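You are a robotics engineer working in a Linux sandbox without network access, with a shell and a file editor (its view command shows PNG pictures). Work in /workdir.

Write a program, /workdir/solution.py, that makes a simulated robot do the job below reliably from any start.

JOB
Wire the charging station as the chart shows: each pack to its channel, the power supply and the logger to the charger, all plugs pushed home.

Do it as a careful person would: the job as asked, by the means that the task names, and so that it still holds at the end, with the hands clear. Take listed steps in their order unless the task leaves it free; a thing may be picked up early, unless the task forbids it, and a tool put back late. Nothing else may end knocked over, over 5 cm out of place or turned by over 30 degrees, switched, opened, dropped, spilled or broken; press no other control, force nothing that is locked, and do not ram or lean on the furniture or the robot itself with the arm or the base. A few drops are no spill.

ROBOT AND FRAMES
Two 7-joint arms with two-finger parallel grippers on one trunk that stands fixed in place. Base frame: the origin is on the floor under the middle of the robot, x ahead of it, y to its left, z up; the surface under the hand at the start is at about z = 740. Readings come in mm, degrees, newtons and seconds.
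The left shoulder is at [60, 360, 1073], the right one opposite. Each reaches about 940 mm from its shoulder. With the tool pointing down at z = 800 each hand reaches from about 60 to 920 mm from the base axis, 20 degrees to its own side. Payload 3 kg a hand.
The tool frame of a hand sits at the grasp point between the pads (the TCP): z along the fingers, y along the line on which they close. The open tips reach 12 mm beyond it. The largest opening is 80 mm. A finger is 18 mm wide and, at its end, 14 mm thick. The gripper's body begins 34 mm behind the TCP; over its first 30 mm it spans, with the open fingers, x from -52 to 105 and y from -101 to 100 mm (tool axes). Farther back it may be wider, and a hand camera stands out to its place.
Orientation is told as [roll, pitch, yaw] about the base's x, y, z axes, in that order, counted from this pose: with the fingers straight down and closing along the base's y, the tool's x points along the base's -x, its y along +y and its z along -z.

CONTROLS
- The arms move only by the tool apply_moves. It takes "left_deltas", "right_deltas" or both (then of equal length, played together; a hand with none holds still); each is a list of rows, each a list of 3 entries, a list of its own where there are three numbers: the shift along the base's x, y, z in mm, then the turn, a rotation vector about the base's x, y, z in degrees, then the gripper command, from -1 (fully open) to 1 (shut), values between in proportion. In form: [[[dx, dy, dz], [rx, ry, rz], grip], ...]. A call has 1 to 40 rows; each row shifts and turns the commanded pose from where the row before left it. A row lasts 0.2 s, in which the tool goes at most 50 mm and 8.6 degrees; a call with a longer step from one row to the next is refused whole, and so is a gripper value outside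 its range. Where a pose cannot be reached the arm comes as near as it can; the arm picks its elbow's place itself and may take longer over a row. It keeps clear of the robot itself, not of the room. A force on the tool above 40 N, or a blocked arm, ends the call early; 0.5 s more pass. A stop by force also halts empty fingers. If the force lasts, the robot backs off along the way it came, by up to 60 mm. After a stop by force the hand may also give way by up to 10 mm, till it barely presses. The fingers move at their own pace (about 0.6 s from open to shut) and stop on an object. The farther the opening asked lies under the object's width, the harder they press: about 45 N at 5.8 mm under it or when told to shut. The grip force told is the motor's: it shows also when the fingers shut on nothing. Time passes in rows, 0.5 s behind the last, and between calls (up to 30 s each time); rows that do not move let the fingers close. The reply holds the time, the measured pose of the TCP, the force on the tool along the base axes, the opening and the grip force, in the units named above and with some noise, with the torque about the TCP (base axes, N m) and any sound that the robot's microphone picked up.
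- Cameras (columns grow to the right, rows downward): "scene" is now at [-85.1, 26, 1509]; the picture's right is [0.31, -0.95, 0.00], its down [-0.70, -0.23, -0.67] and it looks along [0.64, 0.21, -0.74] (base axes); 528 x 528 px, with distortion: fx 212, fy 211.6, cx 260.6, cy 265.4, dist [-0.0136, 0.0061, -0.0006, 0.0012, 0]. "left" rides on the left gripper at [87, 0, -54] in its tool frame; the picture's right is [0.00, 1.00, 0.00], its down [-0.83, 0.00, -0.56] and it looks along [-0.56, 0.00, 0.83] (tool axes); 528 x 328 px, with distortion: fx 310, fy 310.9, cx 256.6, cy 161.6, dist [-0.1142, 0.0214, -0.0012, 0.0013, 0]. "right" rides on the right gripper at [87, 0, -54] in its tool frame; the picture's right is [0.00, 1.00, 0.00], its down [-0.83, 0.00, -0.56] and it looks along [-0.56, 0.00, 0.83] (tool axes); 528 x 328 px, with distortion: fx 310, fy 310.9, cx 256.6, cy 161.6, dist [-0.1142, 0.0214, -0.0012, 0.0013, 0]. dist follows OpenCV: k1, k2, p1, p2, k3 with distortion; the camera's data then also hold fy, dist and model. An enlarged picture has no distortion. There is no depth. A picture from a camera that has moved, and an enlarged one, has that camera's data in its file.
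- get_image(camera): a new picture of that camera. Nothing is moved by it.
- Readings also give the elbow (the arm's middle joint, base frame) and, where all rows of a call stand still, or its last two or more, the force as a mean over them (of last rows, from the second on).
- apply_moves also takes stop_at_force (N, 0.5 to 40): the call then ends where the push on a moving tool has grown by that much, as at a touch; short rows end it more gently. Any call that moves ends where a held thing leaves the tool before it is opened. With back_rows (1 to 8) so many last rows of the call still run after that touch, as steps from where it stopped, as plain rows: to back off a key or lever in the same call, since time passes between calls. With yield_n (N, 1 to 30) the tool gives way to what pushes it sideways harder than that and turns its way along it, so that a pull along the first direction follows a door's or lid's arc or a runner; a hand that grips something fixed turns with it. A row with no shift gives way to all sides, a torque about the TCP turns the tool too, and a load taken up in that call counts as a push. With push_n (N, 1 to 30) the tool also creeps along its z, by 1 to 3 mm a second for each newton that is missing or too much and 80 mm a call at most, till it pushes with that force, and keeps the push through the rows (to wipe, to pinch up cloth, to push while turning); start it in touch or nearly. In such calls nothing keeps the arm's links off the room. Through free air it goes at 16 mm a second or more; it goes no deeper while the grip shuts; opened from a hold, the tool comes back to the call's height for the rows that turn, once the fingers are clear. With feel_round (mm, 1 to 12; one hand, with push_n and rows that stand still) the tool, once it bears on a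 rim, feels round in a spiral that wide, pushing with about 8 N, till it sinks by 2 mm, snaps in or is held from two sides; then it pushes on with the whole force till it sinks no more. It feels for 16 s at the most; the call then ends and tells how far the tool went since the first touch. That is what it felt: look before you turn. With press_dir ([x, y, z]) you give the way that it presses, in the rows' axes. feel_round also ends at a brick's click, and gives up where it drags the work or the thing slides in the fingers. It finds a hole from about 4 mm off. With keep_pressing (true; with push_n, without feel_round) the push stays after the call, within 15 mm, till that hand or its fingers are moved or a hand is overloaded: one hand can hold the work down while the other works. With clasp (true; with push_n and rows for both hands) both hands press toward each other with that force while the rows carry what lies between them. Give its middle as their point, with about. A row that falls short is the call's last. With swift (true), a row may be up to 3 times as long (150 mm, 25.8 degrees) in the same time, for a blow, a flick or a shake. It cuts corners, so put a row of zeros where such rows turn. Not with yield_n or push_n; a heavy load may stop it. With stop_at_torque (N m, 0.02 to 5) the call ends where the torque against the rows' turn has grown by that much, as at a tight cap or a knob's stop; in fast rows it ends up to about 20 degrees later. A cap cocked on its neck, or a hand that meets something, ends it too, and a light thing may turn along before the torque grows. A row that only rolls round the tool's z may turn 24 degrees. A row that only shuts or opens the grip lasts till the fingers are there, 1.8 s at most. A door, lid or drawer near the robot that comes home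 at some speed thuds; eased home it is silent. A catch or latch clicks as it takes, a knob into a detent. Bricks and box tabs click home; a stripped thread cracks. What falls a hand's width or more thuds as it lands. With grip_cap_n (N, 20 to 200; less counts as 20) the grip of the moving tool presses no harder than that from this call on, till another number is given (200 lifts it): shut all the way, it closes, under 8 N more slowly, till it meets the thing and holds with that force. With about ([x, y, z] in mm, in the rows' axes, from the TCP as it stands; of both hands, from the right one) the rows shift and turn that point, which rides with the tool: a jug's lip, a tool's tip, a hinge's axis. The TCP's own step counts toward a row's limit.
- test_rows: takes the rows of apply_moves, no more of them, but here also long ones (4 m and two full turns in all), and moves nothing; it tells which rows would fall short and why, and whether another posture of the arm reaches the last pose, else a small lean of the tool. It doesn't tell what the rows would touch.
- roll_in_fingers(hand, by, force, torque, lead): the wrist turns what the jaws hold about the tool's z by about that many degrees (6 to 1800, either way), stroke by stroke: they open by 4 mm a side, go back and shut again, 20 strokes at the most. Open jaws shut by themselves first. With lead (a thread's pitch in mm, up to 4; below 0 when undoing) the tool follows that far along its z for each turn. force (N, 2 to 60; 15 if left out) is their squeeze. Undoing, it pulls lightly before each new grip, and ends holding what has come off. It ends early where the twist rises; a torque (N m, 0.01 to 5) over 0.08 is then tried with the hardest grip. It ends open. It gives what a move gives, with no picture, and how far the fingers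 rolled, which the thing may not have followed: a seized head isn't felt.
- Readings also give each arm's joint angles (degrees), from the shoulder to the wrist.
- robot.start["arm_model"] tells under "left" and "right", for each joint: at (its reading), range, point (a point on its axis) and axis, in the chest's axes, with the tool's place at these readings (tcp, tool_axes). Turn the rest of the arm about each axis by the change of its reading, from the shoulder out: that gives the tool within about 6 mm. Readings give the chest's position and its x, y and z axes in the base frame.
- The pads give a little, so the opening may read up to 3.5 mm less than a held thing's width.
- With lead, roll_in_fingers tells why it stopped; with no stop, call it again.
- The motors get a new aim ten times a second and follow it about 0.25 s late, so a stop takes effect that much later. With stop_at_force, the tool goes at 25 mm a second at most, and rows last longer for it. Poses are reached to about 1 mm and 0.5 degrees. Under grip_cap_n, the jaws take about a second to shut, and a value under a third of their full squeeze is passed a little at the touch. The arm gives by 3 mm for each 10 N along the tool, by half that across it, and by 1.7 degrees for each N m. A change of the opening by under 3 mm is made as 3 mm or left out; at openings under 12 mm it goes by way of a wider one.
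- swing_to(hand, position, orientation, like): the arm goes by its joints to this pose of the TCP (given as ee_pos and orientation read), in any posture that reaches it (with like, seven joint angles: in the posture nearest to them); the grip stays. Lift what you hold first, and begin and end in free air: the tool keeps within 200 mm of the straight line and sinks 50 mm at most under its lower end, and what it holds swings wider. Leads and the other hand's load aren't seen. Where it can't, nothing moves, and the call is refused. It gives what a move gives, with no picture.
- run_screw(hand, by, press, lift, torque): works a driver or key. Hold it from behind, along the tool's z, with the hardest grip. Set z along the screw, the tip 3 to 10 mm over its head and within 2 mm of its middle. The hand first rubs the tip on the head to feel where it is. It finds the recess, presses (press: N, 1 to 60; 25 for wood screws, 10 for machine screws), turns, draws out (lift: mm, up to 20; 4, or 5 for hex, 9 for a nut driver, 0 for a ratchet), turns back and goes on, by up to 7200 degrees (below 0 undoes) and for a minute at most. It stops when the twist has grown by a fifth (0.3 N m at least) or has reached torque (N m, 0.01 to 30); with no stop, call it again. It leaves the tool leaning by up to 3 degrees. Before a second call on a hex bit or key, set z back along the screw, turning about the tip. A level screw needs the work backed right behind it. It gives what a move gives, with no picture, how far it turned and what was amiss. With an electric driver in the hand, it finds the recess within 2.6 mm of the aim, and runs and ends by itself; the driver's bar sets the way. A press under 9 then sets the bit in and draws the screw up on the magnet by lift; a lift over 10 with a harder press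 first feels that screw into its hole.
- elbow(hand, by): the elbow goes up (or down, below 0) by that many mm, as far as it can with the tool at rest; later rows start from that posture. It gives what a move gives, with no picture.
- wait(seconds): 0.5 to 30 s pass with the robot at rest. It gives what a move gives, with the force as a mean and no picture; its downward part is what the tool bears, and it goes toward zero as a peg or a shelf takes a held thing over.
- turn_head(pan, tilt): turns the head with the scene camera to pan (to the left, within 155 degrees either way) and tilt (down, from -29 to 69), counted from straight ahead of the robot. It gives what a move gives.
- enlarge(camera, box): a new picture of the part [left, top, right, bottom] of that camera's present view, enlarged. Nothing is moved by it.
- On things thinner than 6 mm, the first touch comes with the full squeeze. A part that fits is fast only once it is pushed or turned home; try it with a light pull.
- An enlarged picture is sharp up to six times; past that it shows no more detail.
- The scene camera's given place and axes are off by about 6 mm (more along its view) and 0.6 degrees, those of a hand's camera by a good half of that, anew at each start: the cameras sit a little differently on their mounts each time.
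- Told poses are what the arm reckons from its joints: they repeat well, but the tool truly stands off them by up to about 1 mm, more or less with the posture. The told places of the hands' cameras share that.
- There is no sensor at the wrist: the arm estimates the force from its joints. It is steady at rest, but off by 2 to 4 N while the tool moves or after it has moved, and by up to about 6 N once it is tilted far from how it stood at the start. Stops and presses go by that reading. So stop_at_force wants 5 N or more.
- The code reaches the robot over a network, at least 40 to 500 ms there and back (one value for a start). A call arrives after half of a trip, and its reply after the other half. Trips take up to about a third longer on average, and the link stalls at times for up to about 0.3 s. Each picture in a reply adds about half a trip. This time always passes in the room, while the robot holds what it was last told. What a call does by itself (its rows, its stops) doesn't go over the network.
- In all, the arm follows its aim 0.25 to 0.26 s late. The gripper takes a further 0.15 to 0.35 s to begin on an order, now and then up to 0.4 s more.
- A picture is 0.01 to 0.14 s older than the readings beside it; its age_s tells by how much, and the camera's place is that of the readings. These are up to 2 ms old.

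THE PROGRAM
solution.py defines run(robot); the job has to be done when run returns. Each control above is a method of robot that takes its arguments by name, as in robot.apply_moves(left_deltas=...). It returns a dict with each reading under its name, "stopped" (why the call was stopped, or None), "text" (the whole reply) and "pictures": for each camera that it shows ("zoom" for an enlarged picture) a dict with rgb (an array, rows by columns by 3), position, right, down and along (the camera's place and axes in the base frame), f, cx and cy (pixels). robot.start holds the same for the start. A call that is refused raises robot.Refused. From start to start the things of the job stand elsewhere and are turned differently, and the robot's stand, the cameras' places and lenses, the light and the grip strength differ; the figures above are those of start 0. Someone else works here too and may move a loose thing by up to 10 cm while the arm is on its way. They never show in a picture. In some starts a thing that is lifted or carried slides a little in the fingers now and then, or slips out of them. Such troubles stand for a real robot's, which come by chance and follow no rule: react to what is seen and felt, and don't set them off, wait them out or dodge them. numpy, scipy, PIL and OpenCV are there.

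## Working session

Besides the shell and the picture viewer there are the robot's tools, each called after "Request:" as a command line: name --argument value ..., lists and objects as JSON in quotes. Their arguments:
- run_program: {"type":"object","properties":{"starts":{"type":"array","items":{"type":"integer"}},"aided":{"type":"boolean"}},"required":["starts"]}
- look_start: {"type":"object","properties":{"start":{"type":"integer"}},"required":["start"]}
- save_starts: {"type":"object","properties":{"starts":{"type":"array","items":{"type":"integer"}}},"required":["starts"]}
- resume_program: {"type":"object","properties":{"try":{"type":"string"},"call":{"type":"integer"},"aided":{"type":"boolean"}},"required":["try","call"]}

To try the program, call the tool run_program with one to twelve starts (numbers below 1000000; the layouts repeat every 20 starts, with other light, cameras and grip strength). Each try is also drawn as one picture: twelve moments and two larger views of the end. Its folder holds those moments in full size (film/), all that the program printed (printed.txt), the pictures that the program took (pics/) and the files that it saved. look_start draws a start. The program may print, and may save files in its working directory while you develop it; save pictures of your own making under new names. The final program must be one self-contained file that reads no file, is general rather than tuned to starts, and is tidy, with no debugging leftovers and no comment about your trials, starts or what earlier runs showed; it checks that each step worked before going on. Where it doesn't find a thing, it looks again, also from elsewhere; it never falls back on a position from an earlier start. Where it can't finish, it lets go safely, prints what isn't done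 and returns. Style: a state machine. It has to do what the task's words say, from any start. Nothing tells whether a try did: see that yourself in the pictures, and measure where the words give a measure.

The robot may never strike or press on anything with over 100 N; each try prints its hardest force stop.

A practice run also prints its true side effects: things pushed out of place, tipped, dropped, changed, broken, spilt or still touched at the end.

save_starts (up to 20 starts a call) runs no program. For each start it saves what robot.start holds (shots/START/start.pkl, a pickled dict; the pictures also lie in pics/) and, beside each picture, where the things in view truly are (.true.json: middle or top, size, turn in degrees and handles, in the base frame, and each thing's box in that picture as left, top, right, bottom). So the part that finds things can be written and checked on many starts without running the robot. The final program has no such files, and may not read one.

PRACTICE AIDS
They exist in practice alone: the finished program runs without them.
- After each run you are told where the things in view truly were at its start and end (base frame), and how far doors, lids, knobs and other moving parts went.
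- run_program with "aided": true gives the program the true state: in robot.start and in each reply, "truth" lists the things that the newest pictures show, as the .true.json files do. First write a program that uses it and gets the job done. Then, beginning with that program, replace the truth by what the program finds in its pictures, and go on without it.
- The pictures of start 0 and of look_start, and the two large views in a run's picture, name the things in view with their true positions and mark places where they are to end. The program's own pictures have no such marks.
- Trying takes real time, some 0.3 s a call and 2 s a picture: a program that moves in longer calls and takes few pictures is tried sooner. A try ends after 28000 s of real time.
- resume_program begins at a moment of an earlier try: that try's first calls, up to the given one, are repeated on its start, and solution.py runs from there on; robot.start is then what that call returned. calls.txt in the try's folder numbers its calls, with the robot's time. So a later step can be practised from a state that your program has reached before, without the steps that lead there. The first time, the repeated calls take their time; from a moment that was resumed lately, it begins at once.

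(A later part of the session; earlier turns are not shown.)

```bash
cd /workdir; cat src/d_model.py src/e_plan.py
```

```text
# --------------------------------------------------------------------------
# What lies on the table
# --------------------------------------------------------------------------
class Plug:
    """One end of a lead."""

    def __init__(self, kind):
        self.kind = kind
        self.mate = None
        self.pose = None        # where it was last seen or left
        self.seen = False
        self.handled = False    # its lead was moved since the last survey
        self.socket = None      # the socket that it sits in
        self.goal = None        # the socket that it is meant for
        self.firm = False       # it is known to be pushed home
        self.cord = None        # points along its cord, from this end on
        self.whole = False      # the cord could be followed to the mate
        self.under = {}         # for each other plug, how sure it is that its cord lies over this one's
        self.beneath = set()    # plugs whose cords run over this plug
        self.tries = dict.fromkeys(Way, 0)

    @property
    def tail(self):
        return self.pose([PLUG_SIZE[self.kind][0] - RELIEF, 0, 0])


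class Way(enum.Enum):
    """Ways to take a plug."""
    PLUG_IN = 'by its body, to plug it in'
    SHIFT = 'by its body, to lay it down in a better place'
    PULL = 'by its cord, to draw it into the open'
    PRESS = 'by its body, to press it home again'


def match_plugs(table, plugs):
    """Tell which of the plugs in view is which, by their cords and by where they last were."""
    kind = plugs[0].kind
    loose = [plug for plug in plugs if plug.socket is None]
    found = table.find_plugs(kind, [plug.pose for plug in loose if plug.pose])[:min(len(loose) + 2, 9)] if loose else []
    seated = [plug for plug in plugs if plug.socket is not None]
    poses = [pose for pose, _ in found] + [plug.pose for plug in seated]
    absent = len(poses)
    link = np.full((absent + 1, absent + 1), 40.0)
    stretches, paths = [], {}
    for i, pose in enumerate(poses):
        others = [j for j in range(absent) if j != i]
        stretch, results = table.follow_cord(kind, [pose] + [poses[j] for j in others])
        stretches.append(stretch)
        for j, (cost, path) in zip(others, results):
            paths[i, j] = cost, path
    for i, j in itertools.combinations(range(absent), 2):
        cost, path = paths[i, j]
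        if paths[j, i][0] < cost:
            cost, path = paths[j, i][0], paths[j, i][1][::-1]
        paths[i, j], paths[j, i] = (cost, path), (cost, path[::-1])
        link[i, j] = link[j, i] = min(cost, 40) + 0.01 * norm(poses[i].pos - poses[j].pos)

    def surprise(plug, pose):
        if plug.pose is None:
            return 0.0
        moved = norm(pose.pos - plug.pose.pos)
        return np.interp(moved, (0, 5, 40, 150, 600), (0, 0.5, 8, 12, 20)) * (0.4 if plug.handled else 1)

    choices = list(range(len(found))) + [absent] * max(len(loose) - len(found), 0)
    orders = np.array(list(itertools.permutations(choices, len(loose))), int)
    index = {plug: orders[:, n] for n, plug in enumerate(loose)}
    index.update({plug: np.full(len(orders), len(found) + n) for n, plug in enumerate(seated)})
    total = sum(link[index[plug], index[plug.mate]] for plug in plugs) / 2
    for plug in loose:
        costs = [surprise(plug, pose) + 40 * (1 - quality) for pose, quality in found]
        total = total + np.array(costs + [40.0] * (len(seated) + 1))[index[plug]]
    chosen = {plug: rows[total.argmin()] for plug, rows in index.items()}
    for plug, i in chosen.items():
        plug.seen = i != absent
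        cost, path = paths.get((i, chosen[plug.mate]), (np.inf, None))
        plug.whole = cost < 38
        plug.cord = path if plug.whole else stretches[i] if plug.seen else None
        if plug.seen:
            plug.pose, plug.handled = poses[i], False


def sort_layers(table, plugs):
    """Where two cords cross, tell from the colour there which of them lies on top."""
    for plug in plugs:
        plug.under = {}
        for other in plugs:
            if other in (plug, plug.mate) or plug.cord is None or other.cord is None:
                continue
            runs, count = ndimage.label(norm(plug.cord[:, None] - other.cord).min(1) * table.step < 2.9)
            shown = [sample(table.classes[CORD_COLOUR[end.kind]], plug.cord) for end in (other, plug)]
            if count:
                plug.under[other] = ramp(max(ndimage.maximum(shown[0] - shown[1], runs, range(1, count + 1))), -0.3, 0.3)


def hanging_height(end, along):
    """Height of a cord at some distance from the plug at this pose."""
    span = 35 if end.pos[2] < SOCKET_Z / 2 else 150
    return CORD_RADIUS + (end.pos[2] - CORD_RADIUS) * np.cos(np.pi / 2 * ramp(along, 0, span)) ** 2


def raise_cords(table, plugs):
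    """Turn the cords' pixel paths into points, lifted where they leave a plug or climb over one."""
    lying = [plug for plug in plugs if plug.seen and plug.socket is None]
    for plug in plugs:
        plug.beneath = set()
    for plug in plugs:
        if plug.cord is None:
            continue
        path = plug.cord
        along = STRIDE * np.arange(len(path))
        z = np.maximum(hanging_height(plug.pose, along), hanging_height(plug.mate.pose, along[::-1]) if plug.whole else 0)
        shows = sample(table.classes[CORD_COLOUR[plug.kind]], path) > 0.5
        for under in lying:
            rear, shoulder, _, width = PLUG_SIZE[under.kind]
            x, y, _ = under.pose.inverse()(table.place(path, np.maximum(z, PLUG_HEIGHT + CORD_RADIUS))).T
            over = shows & (x > rear) & (x < shoulder + 3) & (abs(y) < width / 2)
            if over.sum() >= 2:
                under.beneath.add(plug)
                gap = abs(along[:, None] - along[over]).min(1)
                z = np.maximum(z, CORD_RADIUS + PLUG_HEIGHT * np.cos(np.pi / 2 * ramp(gap, 0, 55)) ** 2)
        plug.cord = table.place(path, z)


class Heights:
    """Height of whatever stands on the table, on a grid of 1 mm."""
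    CORNER = np.array([-400, -540])

    def __init__(self, table, plugs, without, cord_free=0.0, coming=()):
        """Leaves out one plug and the first stretch of its cord; takes in cords that are yet to come."""
        self.z = np.zeros((560, 1080), np.float32)
        for cord in coming:
            self.add_cord(cord)
        for plug in plugs:
            if plug.cord is not None and not (plug.whole and plug.mate is without):
                self.add_cord(plug.cord[int(cord_free / STRIDE):] if plug is without else plug.cord)
            if plug.seen and plug is not without:
                self.add_solid(plug.pose(plug_corners(plug.kind)), plug.pose.pos[2] + PLUG_HEIGHT / 2)
                self.add_cord(np.array([plug.pose.pos, plug.tail]), 3.5)
        for front, middle, half, top in STATION_BLOCKS:
            self.add_solid(grid((front, 150), (middle - half, middle + half), [0]), top)
        rows, columns = np.nonzero(table.bulky)
        places = table.place(np.c_[columns, rows], 10.0)
        cells = self.cells(places[places[:, 1] < 0])
        self.z[cells] = np.maximum(self.z[cells], 30)

    def cells(self, points):
        index = np.round(points[..., :2] - self.CORNER).astype(int)
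        return np.clip(index[..., 0], 0, len(self.z) - 1), np.clip(index[..., 1], 0, self.z.shape[1] - 1)

    def add_solid(self, corners, top):
        mask = np.zeros(self.z.shape, np.uint8)
        cv2.fillConvexPoly(mask, cv2.convexHull(np.stack(self.cells(corners)[::-1], -1).astype(np.int32)), 1)
        np.maximum(self.z, mask * np.float32(top), out=self.z)

    def add_cord(self, points, radius=CORD_RADIUS):
        if len(points) > 1:
            line = np.concatenate([np.linspace(a, b, int(norm(a - b)) + 2) for a, b in zip(points, points[1:])])
            disc = grid(range(-3, 4), range(-3, 4), [radius])
            tube = (line[:, None] + disc[norm(disc[:, :2]) <= radius]).reshape(-1, 3)
            np.maximum.at(self.z, self.cells(tube), tube[:, 2].astype(np.float32))

    def grown(self, by):
        return cv2.dilate(self.z, cv2.getStructuringElement(cv2.MORPH_ELLIPSE, (2 * by + 1, 2 * by + 1)))

    def room(self):
        """Distance to the nearest thing, for each cell."""
        return distance_to(self.z > 0)


# --------------------------------------------------------------------------
# Planning
# --------------------------------------------------------------------------
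class Grasp:
    """A way to take a plug: the hand's pose on it, the opening, and where the hand is to take it."""

    def __init__(self, plug, way, cost, pose, opening, end=None):
        self.plug, self.way, self.cost, self.pose, self.opening, self.end = plug, way, cost, pose, opening, end
        self.arm = None
        self.hold = pose.inverse() @ plug.pose      # the plug in the hand's frame


def tip_drop(tilt):
    """How far the lowest edge of the fingers lies under the grasp point."""
    return FINGER_TIP * np.cos(np.radians(tilt)) + 9 * np.sin(np.radians(abs(tilt)))


def hand_underside(opening, closed):
    """Points of the fingertips, as far as they sweep in closing, and of the rest of the hand."""
    inner = opening / 2
    tips = grid(np.linspace(-9, 9, 7), np.r_[np.linspace(closed / 2 + 2.5, inner, 2), inner + np.linspace(3, 14, 5)], [-FINGER_TIP])
    rest = np.vstack([grid((-10, -5, 0, 5, 10), [inner + y], [z]) for y, z in ((14, 5), (17, 9), (20, 13), (23, 18), (26, 22))]
                     + [grid([-9], inner + np.array([0, 7, 14]), (0, 12, 24)),
                        grid((-22, 22), np.linspace(0, 101, 14), [34]), grid((-31, 31), np.linspace(0, 101, 14), [50]),
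                        grid((30, 52), (0, 16), [46]), grid((-105, -97, -80), (0, 8, 16), [48])])
    return [np.vstack([points, points * [1, -1, 1]]) for points in (tips, rest)]


def fit_hand(heights, tight, loose, pose, opening, closed):
    """How far the hand must be raised to clear what lies there, and how narrowly it then passes."""
    tips, rest = (pose(points) for points in hand_underside(opening, closed))
    at_tips, at_rest = heights.cells(tips), heights.cells(rest)
    rise = max(0.0, (tight[at_tips] + 0.4 - tips[:, 2]).max(), (tight[at_rest] + 2 - rest[:, 2]).max())
    graze = max(0.0, (loose[at_tips] - tips[:, 2]).max() - rise) + max(0.0, (loose[at_rest] + 4 - rest[:, 2]).max() - rise)
    return rise, min(graze, 14.0)


def body_grasps(heights, plug, way):
    """Grasps on the plug's body that clear everything, with their costs."""
    width = PLUG_SIZE[plug.kind][3]
    tight, loose = heights.grown(1), heights.grown(4)
    if way is Way.PLUG_IN:
        options = grid((0, -8, 8, -16, 16, -24, 24), (TILT, 21, 10), (-8, -11), (6, 3), (0, -2.5, 2.5))
    else:
        options = grid((0, -15, 15, -30, 30, 180, 165, 195), (5, TILT, 24), (-5, -11, 1, 7), (5, 3), [0])
    highest = 1.5 if plug.kind == 'black' else 4.2
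    grasps = []
    for askew, tilt, along, slack, across in options:
        skew = np.radians(abs(wrap(2 * askew) / 2))
        opening = width / np.cos(skew) + 18 * np.tan(skew) + 2 * (slack + abs(across))
        place = plug.pose([along, across, 0])
        pose = Pose([*place[:2], tip_drop(tilt) + 1.0], turn(wrap(plug.pose.yaw + askew), -tilt))
        rise, graze = fit_hand(heights, tight, loose, pose, opening, width)
        if rise <= highest and abs(pose.yaw) < 115:
            cost = (3.0 * rise / highest + 0.25 * graze + 14 * skew ** 2 + 0.15 * (6 - slack) + 0.15 * abs(across)
                    + 0.08 * abs(tilt - options[0, 1]) + 0.12 * abs(along - options[0, 2]) + 6 * plug.covered)
            grasp = Grasp(plug, way, cost, pose.shifted([0, 0, rise]), opening)
            square = Pose(plug.pose([along, 0, grasp.pose.pos[2] - PLUG_HEIGHT / 2]),
                          turn(plug.pose.yaw + 180 * round(askew / 180), -tilt))
            grasp.hold = square.inverse() @ plug.pose
            grasps.append(grasp)
    return grasps


def spot_costs(heights, room, plug, places):
    """How bad each place would be for this plug to lie in."""
    x, y = places[..., 0], places[..., 1]
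    return (0.4 * np.maximum(32 - room[heights.cells(places)], 0) + 0.15 * np.maximum(x + 75, 0)
            + 0.05 * np.maximum(-190 - x, 0) + 0.2 * np.maximum(abs(y) - 335, 0)
            + 0.006 * abs(y - SOCKET_Y[plug.goal]) + 0.01 * norm(places - plug.pose.pos)
            + (0.03 * np.maximum(norm(places - plug.mate.tail) - 220, 0) if plug.mate.pose else 0))


def cord_grasps(heights, plug):
    """Grasps on the cord behind the plug, each with the pull that brings the plug into the open."""
    tight, loose, room = heights.grown(1), heights.grown(4), heights.room()
    cord, grasps = plug.cord, []
    for i in range(2, min(len(cord) - 3, 30), 2):
        ahead = cord[i - 2] - cord[i + 2]
        if cord[i, 2] > 7 or room[heights.cells(cord[i])] < 8:
            continue
        heading = np.degrees(np.arctan2(ahead[1], ahead[0]))
        pulls = np.array([length * turn(direction)[:, 0] for length in (45, 70, 100)
                          for direction in (heading + 180, heading + 150, heading + 210, 180, 145, 215)])
        ends = cord[i] + pulls
        chain = np.repeat(np.vstack([cord[i::-2], plug.pose.pos])[None], len(pulls), 0)
        links = norm(np.diff(chain[0], axis=0))
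        for share in np.linspace(0.1, 1, 10):
            chain[:, 0] = cord[i] + share * pulls
            for n, link in enumerate(links):
                toward = chain[:, n + 1] - chain[:, n]
                chain[:, n + 1] = chain[:, n] + toward * (link / norm(toward))[:, None]
        nose = chain[:, -1] - chain[:, -2]
        costs = (spot_costs(heights, room, plug, chain[:, -1]) + 2 * np.arctan2(nose[:, 1], nose[:, 0]) ** 2
                 + 0.2 * np.maximum(TABLE_FRONT + 40 - ends[:, 0], 0) + 0.3 * np.maximum(ends[:, 0] + 70, 0)
                 + 0.2 * np.maximum(abs(ends[:, 1]) - 350, 0))
        best = costs.argmin()
        for askew, tilt in grid((0, -20, 20), (0, 12)):
            pose = Pose([*cord[i, :2], tip_drop(tilt) + 0.4], turn(wrap(2 * (heading + askew)) / 2, -tilt))
            opening = 15 + 0.3 * abs(askew)
            rise, graze = fit_hand(heights, tight, loose, pose, opening, 2 * CORD_RADIUS)
            if rise < 0.1:
                cost = 0.6 * costs[best] + 0.25 * graze + 0.05 * abs(askew) + 0.08 * tilt + 0.015 * STRIDE * i
                end = Pose(pose.pos + pulls[best] * [1, 1, 0], turn(0.5 * pose.yaw, -tilt))
                grasps.append(Grasp(plug, Way.PULL, cost, pose, opening, end))
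    return grasps


def choose_arm(grasps, arms, goal_of):
    """The cheapest of the grasps that an arm can reach, both on the table and at its goal."""
    best = None
    for grasp in sorted(grasps, key=lambda grasp: grasp.cost):
        if best and grasp.cost > best.cost:
            break
        poses = (grasp.pose, goal_of(grasp))
        margin, arm = max(((min(arm.reach(pose) for pose in poses), arm) for arm in arms), key=lambda pair: pair[0])
        grasp.cost += 0.04 * max(35 - margin, 0)
        if margin > 5 and (best is None or grasp.cost < best.cost):
            grasp.arm, best = arm, grasp
    return best


def plan_grasp(table, plugs, plug, arms):
    """The best way to bring this plug nearer to its socket, or None."""
    heights = Heights(table, plugs, plug)
    seat = seated_pose(plug.goal)
    plans = [choose_arm(body_grasps(heights, plug, Way.PLUG_IN), arms, lambda grasp: seat @ grasp.hold.inverse())]
    if plans[0] is None or plans[0].cost + 5 * plug.tries[Way.PLUG_IN] > 8:
        cleared = Heights(table, plugs, plug, cord_free=140)
        spots = grid(range(-210, -59, 10), range(-340, 341, 10), [PLUG_HEIGHT / 2])
        costs = spot_costs(cleared, cleared.room(), plug, spots)
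        upright = Pose([-8, 0, 9], turn(0, -TILT))
        inserter = max(arms, key=lambda arm: arm.reach(seat @ upright))
        shifts = body_grasps(heights, plug, Way.SHIFT)
        for arm in arms:
            for n in np.argsort(costs):
                if min(a.reach(upright.shifted(spots[n])) for a in (arm, inserter)) > 30:
                    break
            options = [copy.copy(grasp) for grasp in shifts]
            for grasp in options:
                backward = grasp.hold.axes[0, 0] < 0
                grasp.end = Pose(spots[n], turn(np.copysign(70, plug.pose.yaw) * backward)) @ grasp.hold.inverse()
                grasp.cost += 7 + 0.6 * costs[n] + 4 * backward
            plans.append(choose_arm(options, [arm], lambda grasp: grasp.end))
        pulls = cord_grasps(cleared, plug)
        for grasp in pulls:
            grasp.cost += 7
        plans.append(choose_arm(pulls, arms, lambda grasp: grasp.end))
    plans = [plan for plan in plans if plan]
    for plan in plans:
        plan.cost += 5 * plug.tries[plan.way]
    return min(plans, key=lambda plan: plan.cost, default=None)


def likely_cord(first, second):
    """Roughly how the cord will come to lie between two plugs at these poses."""
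    tails = np.array([pose([-25, 0, 0]) for pose in (first, second)]) * [1, 1, 0]
    span = tails[0] - tails[1]
    side = np.array([0, np.copysign(1, span[1]), 0])
    back = np.cross(span, [0, 0, 1]) * -side[1] / max(norm(span), 1) - [1, 0, 0]
    back /= norm(back)
    bend = tails.mean(0) + back * np.sqrt(max((0.46 * CORD_LENGTH) ** 2 - (norm(span) / 2) ** 2, 900))
    across = np.cross([0, 0, 1], back) * -side[1]
    s = np.linspace(0, 1, 30)[:, None]
    legs = [(1 - s) ** 3 * tail + 3 * s * (1 - s) ** 2 * (tail - 65 * pose.axes[:, 0])
            + 3 * s ** 2 * (1 - s) * (bend + 40 * sign * across) + s ** 3 * bend
            for tail, pose, sign in zip(tails, (first, second), (1, -1))]
    for leg, pose in zip(legs, (first, second)):
        leg[:, 2] = hanging_height(pose, norm(leg - leg[0]))
    return np.vstack([legs[0], legs[1][::-1]])


def gap_to(cord, plug):
    """Distance from a plug's body to a cord, as seen from above."""
    return norm(cord[:, None, :2] - plug.pose(grid((-15, -5, 5), [0], [0]))[:, :2]).min()


def burial(cord, plug):
    """How much a cord that is laid along these points would hinder the grasp of a plug."""
    gap = gap_to(cord, plug)
    return (9 * ramp(gap, 27, 8) + 1.5 * ramp(gap, 48, 25)) * (1.3 if plug.kind == 'black' else 1)


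def side_of(plug):
    """1 for the left end of a lead, -1 for the right one."""
    return np.copysign(1, plug.mate.pose.inverse()(plug.pose.pos)[1] - plug.pose.inverse()(plug.mate.pose.pos)[1])


def future_cord(lead, goals, moved):
    return likely_cord(*(seated_pose(goals[end]) if end in moved or end.socket is not None else end.pose for end in lead))


def move_costs(plug, lead, goals, moved, cord):
    """What it costs to plug in a plug once these ends of a lead have been moved, which lays that lead along cord.

    Returns the risk of tangling and the hindrance to the grasp.
    """
    socket_y = SOCKET_Y[goals[plug]]
    if plug in lead:
        if moved or plug.mate.socket is not None:
            return 0.0, burial(cord[:40] if lead[1] is plug else cord[20:], plug) if moved else 0.0
        apart = (socket_y - plug.mate.pose.pos[1]) * side_of(plug)
        return 7 * ramp(apart, 25, -15) + 0.02 * max(apart - 200, 0), 0.0
    if moved:
        crossed = plug.cord is not None and norm(cord[:, None, :2] - plug.cord[:, :2]).min() < 8
        hindrance = burial(cord, plug)
    else:
        crossed = max(plug.under.get(end, 0) for end in lead)
        gap = min((gap_to(end.cord, plug) for end in lead if end.cord is not None), default=99)
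        hindrance = 9 * bool(plug.beneath & set(lead)) + 2.5 * ramp(gap, 28, 14)
    loose = [end for end in lead if end.socket is None and end not in moved]
    hindrance += sum(3 * ramp(norm(end.pose.pos - plug.pose.pos), 40, 26) for end in loose)
    parting = abs(sum(SOCKET_Y[goals[end]] for end in lead) - socket_y - SOCKET_Y[goals[plug.mate]]) / 2
    travel = ramp(abs(socket_y - plug.pose.pos[1]), 20, 200)
    return crossed * (0.15 + 0.85 * travel) * (0.5 + 1.2 * len(loose) + 9 * ramp(parting, 150, 320)) + 0.3 * (len(loose) == 1), hindrance


def share_sockets(leads, pairs):
    """All ways to give the leads their sockets, the left end to the left one: (cost, goal of each plug)."""
    fresh = [lead for lead in leads if all(end.socket is None for end in lead)]
    settled = {end: end.goal for lead in leads if lead not in fresh for end in lead}
    free = [sorted(pair) for pair in pairs if pair[0] not in settled.values()]
    for share in itertools.permutations(free, len(fresh)):
        if all(lead[0].kind == SOCKET_KIND[pair[0]] for lead, pair in zip(fresh, share)):
            goals = {end: pair[int(side_of(end) < 0)] for lead, pair in zip(fresh, share) for end in lead}
            cost = sum(0.6 * ((end.pose.pos[1] - SOCKET_Y[goal]) / 100) ** 2 for end, goal in goals.items())
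            yield cost, {**settled, **goals}


def rank_plugs(leads, pairs):
    """Search all orders of plugging in, for the one that tangles and buries least.

    Returns, for each loose plug, the cost of the whole job when it goes next, and the goals for that case.
    """
    loose = [end for lead in leads for end in lead if end.socket is None]
    states = np.arange(1 << len(loose))
    bits = {plug: 1 << n for n, plug in enumerate(loose)}
    options = {}
    shares = sorted(share_sockets(leads, pairs), key=lambda share: share[0])
    for cost, goals in [share for share in shares if share[0] < shares[0][0] + 8]:
        costs = np.zeros((len(loose), len(states), 2))
        for lead in leads:
            ends = [end for end in lead if end in bits]
            for moved in itertools.chain.from_iterable(itertools.combinations(ends, n) for n in range(3)):
                cord = future_cord(lead, goals, moved)
                then = states & sum(bits[end] for end in ends) == sum(bits[end] for end in moved)
                costs[:, then] += np.array([move_costs(plug, lead, goals, moved, cord) for plug in loose])[:, None]
        steps = np.array([np.where(states & bits[plug], np.inf, row) for plug, row in zip(loose, costs.sum(2))])
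        after = np.array([states | bits[plug] for plug in loose])
        rest = np.zeros(len(states))
        for _ in loose:
            rest[:-1] = (steps + rest[after]).min(0)[:-1]
        for plug, (tangle, _) in zip(loose, costs[:, 0]):
            total = cost + tangle + rest[bits[plug]]
            if plug not in options or total < options[plug][0]:
                options[plug] = total, goals
    return sorted(((total, plug, goals) for plug, (total, goals) in options.items()), key=lambda option: option[0])
```

```bash
cd /workdir; cat src/f_robot.py src/g_job.py
```

```text
# --------------------------------------------------------------------------
# The robot
# --------------------------------------------------------------------------
class Setback(Exception):
    """A step did not work out."""


class Link:
    """The robot, with its latest readings and the sounds that it has heard."""

    def __init__(self, robot):
        self.robot, self.readings, self.sounds = robot, robot.start, []

    def call(self, control, **arguments):
        try:
            reply = getattr(self.robot, control)(**arguments)
        except self.robot.Refused as refusal:
            raise Setback(f'{control} was refused: {refusal}')
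        if 'left_ee_pos' in reply:
            self.readings = reply
        self.sounds += [line for line in reply['text'].splitlines() if line.startswith('heard')]
        return reply

    def heard(self, sound):
        """Whether this sound was heard since it was last asked for."""
        before = self.sounds
        self.sounds = [line.replace(sound, '') for line in before]
        return self.sounds != before

    def picture(self, camera, box=None):
        reply = self.call('enlarge', camera=camera, box=box) if box else self.call('get_image', camera=camera)
        return View(reply['pictures']['zoom' if box else camera])


class Arm:
    """One arm with its hand and camera. Poses are those of the hand in the station's frame."""

    def __init__(self, link, side):
        self.link, self.side = link, side
        self.frame = level_pose([0, 0, 0, 0])       # the station as this arm reckons it
        self.mount = None                           # correction of its camera's place
        self.opening = 80.0

    def reading(self, name):
        return self.link.readings[f'{self.side}_{name}']

    @property
    def told_pose(self):
        return Pose(self.reading('ee_pos'), turn(*self.reading('orientation')[::-1]))

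    @property
    def pose(self):
        return self.frame.inverse() @ self.told_pose

    def reach(self, pose):
        """How much farther than this pose the arm could stretch."""
        told = self.frame @ pose
        wrist = (told([0, 0, 207]) - SHOULDER[self.side]) @ told.axes
        return 719.4 - np.hypot(wrist[2], norm(wrist[:2]) - 88)

    def rows(self, poses, step):
        rows, now, grip = [], self.told_pose, float(np.clip(1 - self.opening / 40, -1, 1))
        for pose in poses:
            goal = self.frame @ pose
            shift = goal.pos - now.pos
            spin = Rotation.from_matrix(goal.axes @ now.axes.T).as_rotvec(degrees=True)
            count = int(max(norm(shift) / step, norm(spin) / 7.5)) + 1
            rows += [[(shift / count).tolist(), (spin / count).tolist(), grip]] * count
            now = goal
        return rows + [[[0, 0, 0], [0, 0, 0], grip]]

    def play(self, rows, **options):
        """Run rows; returns whether they were stopped."""
        for first in range(0, len(rows), 40):
            if self.link.call('apply_moves', **{f'{self.side}_deltas': rows[first:first + 40]}, **options)['stopped']:
                return True
        return False

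    def move(self, *poses, step=45.0, **options):
        """Go through the poses and make sure that the last one is reached."""
        self.play(self.rows(poses, step), **options)
        miss = poses[-1].inverse() @ self.pose
        if norm(miss.pos) > 4 or Rotation.from_matrix(miss.axes).magnitude() > 0.06:
            raise Setback(f'the {self.side} hand did not get there')

    def feel(self, *poses, force, step=5.0):
        """Go through the poses until the hand touches something; returns whether it did."""
        return self.play(self.rows(poses, step), stop_at_force=force)

    def grip(self, opening):
        """Open or shut the fingers; returns the width that they come to."""
        self.opening = opening
        self.play(self.rows([], 1) * 2)
        return self.reading('width')

    def look(self, box=None):
        return self.link.picture(self.side, box).seen_from(self.frame, self.mount)

    def above(self, z):
        pose = self.pose
        return pose.shifted([0, 0, max(z - pose.pos[2], 0)])

    def parking(self):
        return self.frame.inverse() @ Pose(PARKING[self.side], np.eye(3))

    @property
    def parked(self):
        return norm(self.told_pose.pos - PARKING[self.side]) < 15

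    def park(self):
        if not self.parked:
            self.move(self.above(CARRY_Z + 30), self.parking())


# --------------------------------------------------------------------------
# The job
# --------------------------------------------------------------------------
class State(enum.Enum):
    FIND_STATION = enum.auto()
    READ_CHART = enum.auto()
    SURVEY = enum.auto()
    CHOOSE = enum.auto()
    CALIBRATE = enum.auto()
    APPROACH = enum.auto()
    TAKE = enum.auto()
    GAUGE = enum.auto()
    INSERT = enum.auto()
    RELEASE = enum.auto()
    LAY_DOWN = enum.auto()
    PULL = enum.auto()
    PRESS = enum.auto()
    RECOVER = enum.auto()
    FINISH = enum.auto()
    DONE = enum.auto()


class Job:
    """The state machine: each state has a method of its name that returns the next state."""
    MOST_STEPS = 700
    HEAD_POSES = ((20, 45), (-15, 45), (55, 45), (20, 25), (-50, 45), (20, 62))

    def __init__(self, robot):
        self.link = Link(robot)
        self.arms = [Arm(self.link, side) for side in PARKING]
        self.frame = self.mount = self.scene = self.pack_colours = self.table = self.grasp = None
        self.pairs = []         # sockets that are to be joined
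        self.leads = [(Plug(kind), Plug(kind)) for kind in ['yellow'] * len(PACKS) + ['black', 'white']]
        for a, b in self.leads:
            a.mate, b.mate = b, a
        self.plugs = [plug for lead in self.leads for plug in lead]
        self.head_poses = iter(self.HEAD_POSES)
        self.fruitless_looks = 0
        self.setbacks_in_a_row = 0

    def run(self):
        state = State.FIND_STATION
        for step in itertools.count():
            if state is State.DONE:
                return
            if step > self.MOST_STEPS and state is State.CHOOSE or self.setbacks_in_a_row > 14:
                state = State.FINISH
            try:
                state = getattr(self, state.name.lower())()
            except Setback as setback:
                print(f'{state.name}: {setback}')
                self.setbacks_in_a_row += 1
                state = State.RECOVER

    # ---- getting to know the place ----

    def find_station(self):
        for arm in self.arms:
            arm.park()
        self.scene = self.link.picture('scene')
        frame, scores = search_station(self.scene, grid(range(400, 1050, 14), range(-600, 700, 14), range(-12, 13, 4)), [(3, 3, 0.8)])
        if scores.max(1).min() > 0.25:
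            self.frame, self.mount = frame, None
            views = self.scene_tiles()
            for view in views:
                frame, _ = search_station(view, np.r_[frame.pos[:2], frame.yaw] + grid(*[range(-30, 31, 3)] * 2, [0]), [])
            self.frame, self.mount, sightings = fit_station(views, frame, (6, 0.6))
            scores = sum(pack_scores(view, np.array([[*self.frame.pos[:2], self.frame.yaw]]))[0] for view in views)
            self.pack_colours = [list(PACK_HUES)[n] for n in scores.argmax(1)]
            if len({k for _, k, _ in sightings}) >= 8 and len(set(self.pack_colours)) == len(PACKS):
                for arm in self.arms:
                    arm.frame = self.frame
                return State.READ_CHART
        return self.look_elsewhere('the station')

    def read_chart(self):
        scene = self.scene.seen_from(self.frame, self.mount)
        for radius in (270, 340, 220):
            view = self.link.picture('scene', scene.box_round(np.mean(CHART_CORNERS, 0), radius))
            colours = read_chart(view.seen_from(self.frame, self.mount))
            if colours:
                self.pairs = [(PACKS[self.pack_colours.index(colour)], channel) for colour, channel in zip(colours, CHANNELS)]
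                self.pairs += [(SUPPLY, DC_IN), (LOGGER, LOG)]
                print('The chart gives channels 1 to 4 to:', ', '.join(colours))
                return State.SURVEY
        return self.look_elsewhere('the chart')

    def look_elsewhere(self, missing):
        pan, tilt = next(self.head_poses, (None, None))
        if pan is None:
            print(f'Could not make out {missing}.')
            return State.FINISH
        self.link.call('turn_head', pan=pan, tilt=tilt)
        return State.FIND_STATION

    def scene_tiles(self):
        scene = self.scene.seen_from(self.frame, self.mount)
        return [self.link.picture('scene', scene.box_round(np.array([-150.0, y, 0]), 255)) for y in (200, -200)]

    def calibrate(self):
        """Find where the hand's camera sits, from its own finger pads, and where the sockets are for this arm."""
        arm = self.grasp.arm
        outward = 1 if arm.side == 'left' else -1
        pads = []
        for n, y in enumerate((230, 230, 140, 140, 310, 310)):
            arm.opening = (80, 30)[n % 2]
            arm.move(Pose([-200, outward * y, 75], turn()))
            opening = arm.grip(arm.opening)
            view = self.link.picture(arm.side, [84, 216, 444, 328])
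            corners = [find_pad(view.seen_from(arm.told_pose), side, opening) for side in (-1, 1)]
            pads += [(view, arm.told_pose, *corner) for corner in corners if corner]
            if len(pads) >= 4:
                break
        else:
            raise Setback('the finger pads were not found')
        arm.opening = 80
        views, frame = [], arm.frame
        for x, y, z in ((-70, 195, 100), (-42, 250, 82), (-42, 90, 82), (-42, -70, 82), (-42, -230, 82)):
            pose = Pose([x, outward * y, z], turn(0, -TILT))
            if arm.reach(pose) < 5:
                break
            arm.move(pose)
            views.append(self.link.picture(arm.side))
            if len(views) == 1:
                around = np.r_[frame.pos[:2], frame.yaw] + grid(range(-45, 46, 3), range(-45, 46, 3), [0])
                arm.frame, _ = search_station(views[0], around, [(0.75, 0.75, 0)])
        frame, mount, sightings = fit_station(views, arm.frame, (3, 0.35), pads)
        if len(sightings) < 2 * len(views) + 1 or norm(frame.pos - self.frame.pos) > 50:
            arm.frame = self.frame
            raise Setback('the sockets were not found')
        arm.frame, arm.mount = frame, mount
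        return State.APPROACH

    # ---- deciding ----

    def survey(self):
        """Look the table over: with the head's camera, or from a hand if that showed nothing to do."""
        for arm in self.arms:
            arm.park()
        viewpoint = self.fruitless_looks % 4
        if viewpoint < 2:
            views = [view.seen_from(self.frame, self.mount) for view in self.scene_tiles()]
        else:
            arm = self.arms[viewpoint - 2]
            arm.move(Pose([-220, 130 if arm.side == 'left' else -130, 300], turn(0, 10)))
            views = [arm.look()]
            arm.park()
        self.table = TableMap(views, (-380, 20), (-480, 450), 1.0)
        popped = self.link.heard('pop')
        for kind in PLUG_SIZE:
            plugs = [plug for plug in self.plugs if plug.kind == kind]
            strays = match_plugs(self.table, plugs)
            for plug in plugs:
                plug.firm &= not (popped or bool(strays))
        raise_cords(self.table, self.plugs)
        return State.CHOOSE

    def choose(self):
        """Pick the next plug: one that may have come loose, then the second end of a lead, then a new lead."""
        for plug in self.plugs:
            if plug.socket is not None and not plug.firm:
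                pose = plug.pose @ Pose([-9, 0, 9], turn(0, -TILT))
                self.grasp = Grasp(plug, Way.PRESS, 0, pose, PLUG_SIZE[plug.kind][3] + 9)
                self.grasp.arm = max(self.arms, key=lambda arm: arm.reach(pose))
                return State.APPROACH if self.grasp.arm.mount else State.CALIBRATE
        if all(plug.firm for plug in self.plugs):
            return State.FINISH
        filled = {plug.socket for plug in self.plugs}
        queue = [(-30, plug) for plug in self.plugs if plug.socket is None and plug.mate.socket is not None]
        fresh = [lead for lead in self.leads if all(plug.socket is None and plug.pose for plug in lead)]
        if fresh:
            queue += order_leads(fresh, [pair for pair in self.pairs if not filled & set(pair)])
        best, self.grasp = np.inf, None
        for hindrance, plug in queue:
            if plug.seen and 3 * hindrance + 12 * sum(plug.tries.values()) // 4 < best:
                grasp = plan_grasp(self.table, self.plugs, plug, self.arms)
                if grasp and sum(plug.tries.values()) < 12 and 3 * hindrance + grasp.cost < best:
                    best, self.grasp = 3 * hindrance + grasp.cost, grasp
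        if self.grasp is None:
            self.fruitless_looks += 1
            return State.SURVEY if self.fruitless_looks < 5 else State.FINISH
        self.fruitless_looks = 0
        return State.APPROACH if self.grasp.arm.mount else State.CALIBRATE

    # ---- taking a plug ----

    def approach(self):
        """Hover over the plug and see that it still lies where it was."""
        grasp, arm, plug = self.grasp, self.grasp.arm, self.grasp.plug
        arm.opening = grasp.opening
        hover = grasp.pose.shifted([0, 0, 76 - grasp.pose.pos[2]])
        arm.move(arm.above(CARRY_Z + 20), hover)
        if grasp.way is Way.PRESS:
            return State.PRESS
        x, y, _ = plug.pose.pos
        near = TableMap([arm.look()], (x - 70, x + 45), (y - 60, y + 60), 0.4)
        starts = [x, y, plug.pose.yaw] + grid(range(-9, 10, 3), range(-9, 10, 3), (-15, 0, 15))
        pose, quality = near.fit_plug(plug.kind, near.fields(plug.kind, 2.0), 2.0, starts)
        shift = (pose.pos - plug.pose.pos) * [1, 1, 0]
        if grasp.way is Way.PULL:
            shift = near.centre_on_cord(plug.kind, grasp.pose)
        elif quality < 0.3 or norm(shift) > 9 or abs(wrap(pose.yaw - plug.pose.yaw)) > 20:
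            shift = None
        if shift is None:
            plug.tries[grasp.way] += 0.5
            raise Setback(f'the {plug.kind} plug is not where it was')
        grasp.pose = grasp.pose.shifted(shift)
        return State.TAKE

    def take(self):
        grasp, arm, plug = self.grasp, self.grasp.arm, self.grasp.plug
        plug.tries[grasp.way] += 1
        plug.handled = plug.mate.handled = True
        over = grasp.pose.shifted([0, 0, 45])
        if grasp.way is Way.PULL:
            arm.feel(over, grasp.pose.shifted([0, 0, 6]), force=8)
            arm.feel(grasp.pose.shifted([0, 0, -5]), force=6, step=1)
        elif arm.feel(over, grasp.pose, force=8):
            arm.play(arm.rows([arm.pose.shifted([0, 0, 0.8])], 1))
        if arm.pose.pos[2] > grasp.pose.pos[2] + 5:
            raise Setback(f'something is in the way of the {plug.kind} plug')
        grasp.hold = grasp.hold.shifted((grasp.pose.pos - arm.pose.pos)[2] * grasp.pose.axes[2])
        width = arm.grip(0)
        if width < 1:
            raise Setback(f'the {plug.kind} plug was missed')
        if grasp.way is Way.PULL:
            return State.PULL
        return State.GAUGE if grasp.way is Way.PLUG_IN and self.holds_squarely() else State.LAY_DOWN

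    def holds_squarely(self):
        return -2.6 < self.grasp.arm.reading('width') - PLUG_SIZE[self.grasp.plug.kind][3] < 0.6

    def carry(self, pose):
        """Lift the plug, clear of the station, and bring the hand to a pose."""
        arm = self.grasp.arm
        lifted = arm.above(CARRY_Z)
        arm.move(arm.above(CARRY_Z - 20), lifted.shifted([min(-55 - lifted.pos[0], 0), 0, 0]), pose, step=22)
        if arm.reading('width') < 1:
            raise Setback(f'the {self.grasp.plug.kind} plug slipped out')

    # ---- plugging it in ----

    def gauge(self):
        """See how the plug sits in the fingers. Black and white show best against the bare table."""
        grasp, arm, plug = self.grasp, self.grasp.arm, self.grasp.plug
        if plug.kind == 'yellow':
            self.carry(Pose([-55, SOCKET_Y[plug.goal], CARRY_Z], turn(0, -grasp.hold.pitch)))
        else:
            self.carry(Pose([-140, np.clip(SOCKET_Y[plug.goal], -290, 290), CARRY_Z], turn()))
        view = self.link.picture(arm.side, [190, 228, 330, 328]).seen_from(arm.told_pose, arm.mount)
        grasp.hold, outline = gauge_plug(view, plug.kind, grasp.hold)
        finger_gap = PLUG_SIZE[plug.kind][1] - grasp.hold.inverse()([9, 0, -FINGER_TIP])[0]
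        fit = (outline > LEAST_OUTLINE[plug.kind] and self.holds_squarely() and finger_gap > 1
               and 4 < grasp.hold.pitch < 30 and arm.reach(self.seat_pose()) > 0)
        return State.INSERT if fit else State.LAY_DOWN

    def seat_pose(self):
        """The hand's pose when the plug that it holds is home."""
        hold, plug = self.grasp.hold, self.grasp.plug
        tilt = np.clip(hold.pitch, 10, 24)
        seat = seated_pose(plug.goal)
        nose = [PLUG_SIZE[plug.kind][2] - 2, 0, 0]
        return Pose(seat(nose) - turn(0, -tilt) @ hold(nose), turn(0, -tilt))

    def insert(self):
        arm, plug = self.grasp.arm, self.grasp.plug
        seat = self.seat_pose()
        _, shoulder, tip, _ = PLUG_SIZE[plug.kind]
        before = seat.shifted([shoulder - tip - 5, 0, 0])
        arm.move(before.shifted([-20, 0, 16]), before.shifted([-8, 0, 0]), before, step=14)
        if arm.reading('width') < 1:
            raise Setback(f'the {plug.kind} plug slipped out')
        if self.push_home(seat):
            return State.RELEASE
        arm.move(arm.pose.shifted([-18, 0, 0]), step=4)
        plug.tries[Way.PLUG_IN] += 0.5
        return State.GAUGE if plug.tries[Way.PLUG_IN] % 1 else State.LAY_DOWN

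    def push_home(self, seat):
        """Push straight; if the plug bears on the rim, feel for the hole. True once it has snapped in."""
        arm = self.grasp.arm
        self.link.heard('snap')
        arm.feel(seat.shifted([-6, 0, 0]), seat.shifted([12, 0, 0]), force=24, step=1.3)
        if self.link.heard('snap'):
            return True
        if arm.pose.pos[0] < seat.pos[0] - 4.5:
            arm.play(arm.rows([], 1) * 10, push_n=28, press_dir=arm.frame.axes[:, 0].tolist(), feel_round=4)
            if self.link.heard('snap'):
                return True
        if arm.pose.pos[0] > seat.pos[0] - 6:
            arm.feel(arm.pose.shifted([16, 0, 0]), force=34, step=1.0)
        return self.link.heard('snap')

    def release(self):
        arm, plug = self.grasp.arm, self.grasp.plug
        arm.grip(PLUG_SIZE[plug.kind][3] + 9)
        plug.socket, plug.pose, plug.firm = plug.goal, seated_pose(plug.goal), True
        plug.tries = dict.fromkeys(Way, 0)
        self.setbacks_in_a_row = 0
        arm.move(arm.pose.shifted([-4, 0, 25]), arm.above(CARRY_Z + 30).shifted([-10, 0, 0]), arm.parking())
        return State.SURVEY

    def press(self):
        """Take hold of a plug that may have come loose, and push it home again."""
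        grasp, arm, plug = self.grasp, self.grasp.arm, self.grasp.plug
        plug.tries[Way.PRESS] += 1
        arm.feel(grasp.pose.shifted([-3, 0, 0]), force=8)
        if arm.grip(0) < 6:
            plug.socket, plug.handled = None, True
            raise Setback(f'a {plug.kind} plug has come out')
        arm.feel(arm.pose.shifted([20, 0, 0]), force=26, step=1.3)
        return State.RELEASE

    # ---- making a plug easier to take ----

    def lay_down(self):
        grasp, arm, plug = self.grasp, self.grasp.arm, self.grasp.plug
        if grasp.end is None:
            heights = Heights(self.table, self.plugs, plug, cord_free=140)
            plug.pose = arm.pose @ grasp.hold
            spots = grid(range(-210, -59, 10), range(-340, 341, 10), [PLUG_HEIGHT / 2])
            ends = (Pose(spots[n], turn()) @ grasp.hold.inverse()
                    for n in np.argsort(spot_costs(heights, heights.room(), plug, spots)))
            grasp.end = next((end for end in ends if arm.reach(end) > 30), arm.pose)
        end = grasp.end.shifted([0, 0, max(tip_drop(grasp.end.pitch) - grasp.end.pos[2], 0) + 1.5])
        self.carry(end.shifted([0, 0, CARRY_Z - end.pos[2]]))
        arm.feel(end, force=8)
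        plug.pose = arm.pose @ grasp.hold
        arm.grip(arm.reading('width') + 12)
        return State.SURVEY

    def pull(self):
        grasp, arm, plug = self.grasp, self.grasp.arm, self.grasp.plug
        arm.feel(arm.pose.shifted([0, 0, 8]), grasp.end.shifted([0, 0, 8]), grasp.end.shifted([0, 0, 3]), force=12)
        plug.pose = plug.pose.shifted((arm.pose.pos - grasp.pose.pos) * [1, 1, 0])
        arm.grip(16)
        return State.SURVEY

    # ---- trouble, and the end ----

    def let_go(self):
        """Set down whatever a hand holds, open it and bring both hands clear."""
        for arm in self.arms:
            if arm.opening == 0 and arm.reading('width') > 1 and arm.pose.pos[2] > 25:
                back = arm.pose.shifted([min(-60 - arm.pose.pos[0], 0), 0, 0])
                arm.feel(back, force=15)
                arm.feel(arm.pose.shifted([0, 0, 19 - arm.pose.pos[2]]), force=8)
            if arm.opening == 0:
                arm.grip(max(arm.reading('width') + 10, 24))
            arm.park()

    def recover(self):
        self.let_go()
        return State.SURVEY if self.pairs else State.FIND_STATION

    def finish(self):
        try:
            self.let_go()
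        except Setback as setback:
            print(f'The hands could not be parked: {setback}')
        home = {plug.socket for plug in self.plugs if plug.firm}
        empty = [SOCKET_NAMES[k] for k in range(len(SOCKET_Y)) if k not in home]
        print('Not done: no plug is home in ' + ', '.join(empty) if empty else 'All twelve plugs are home.')
        return State.DONE


def run(robot):
    Job(robot).run()
```

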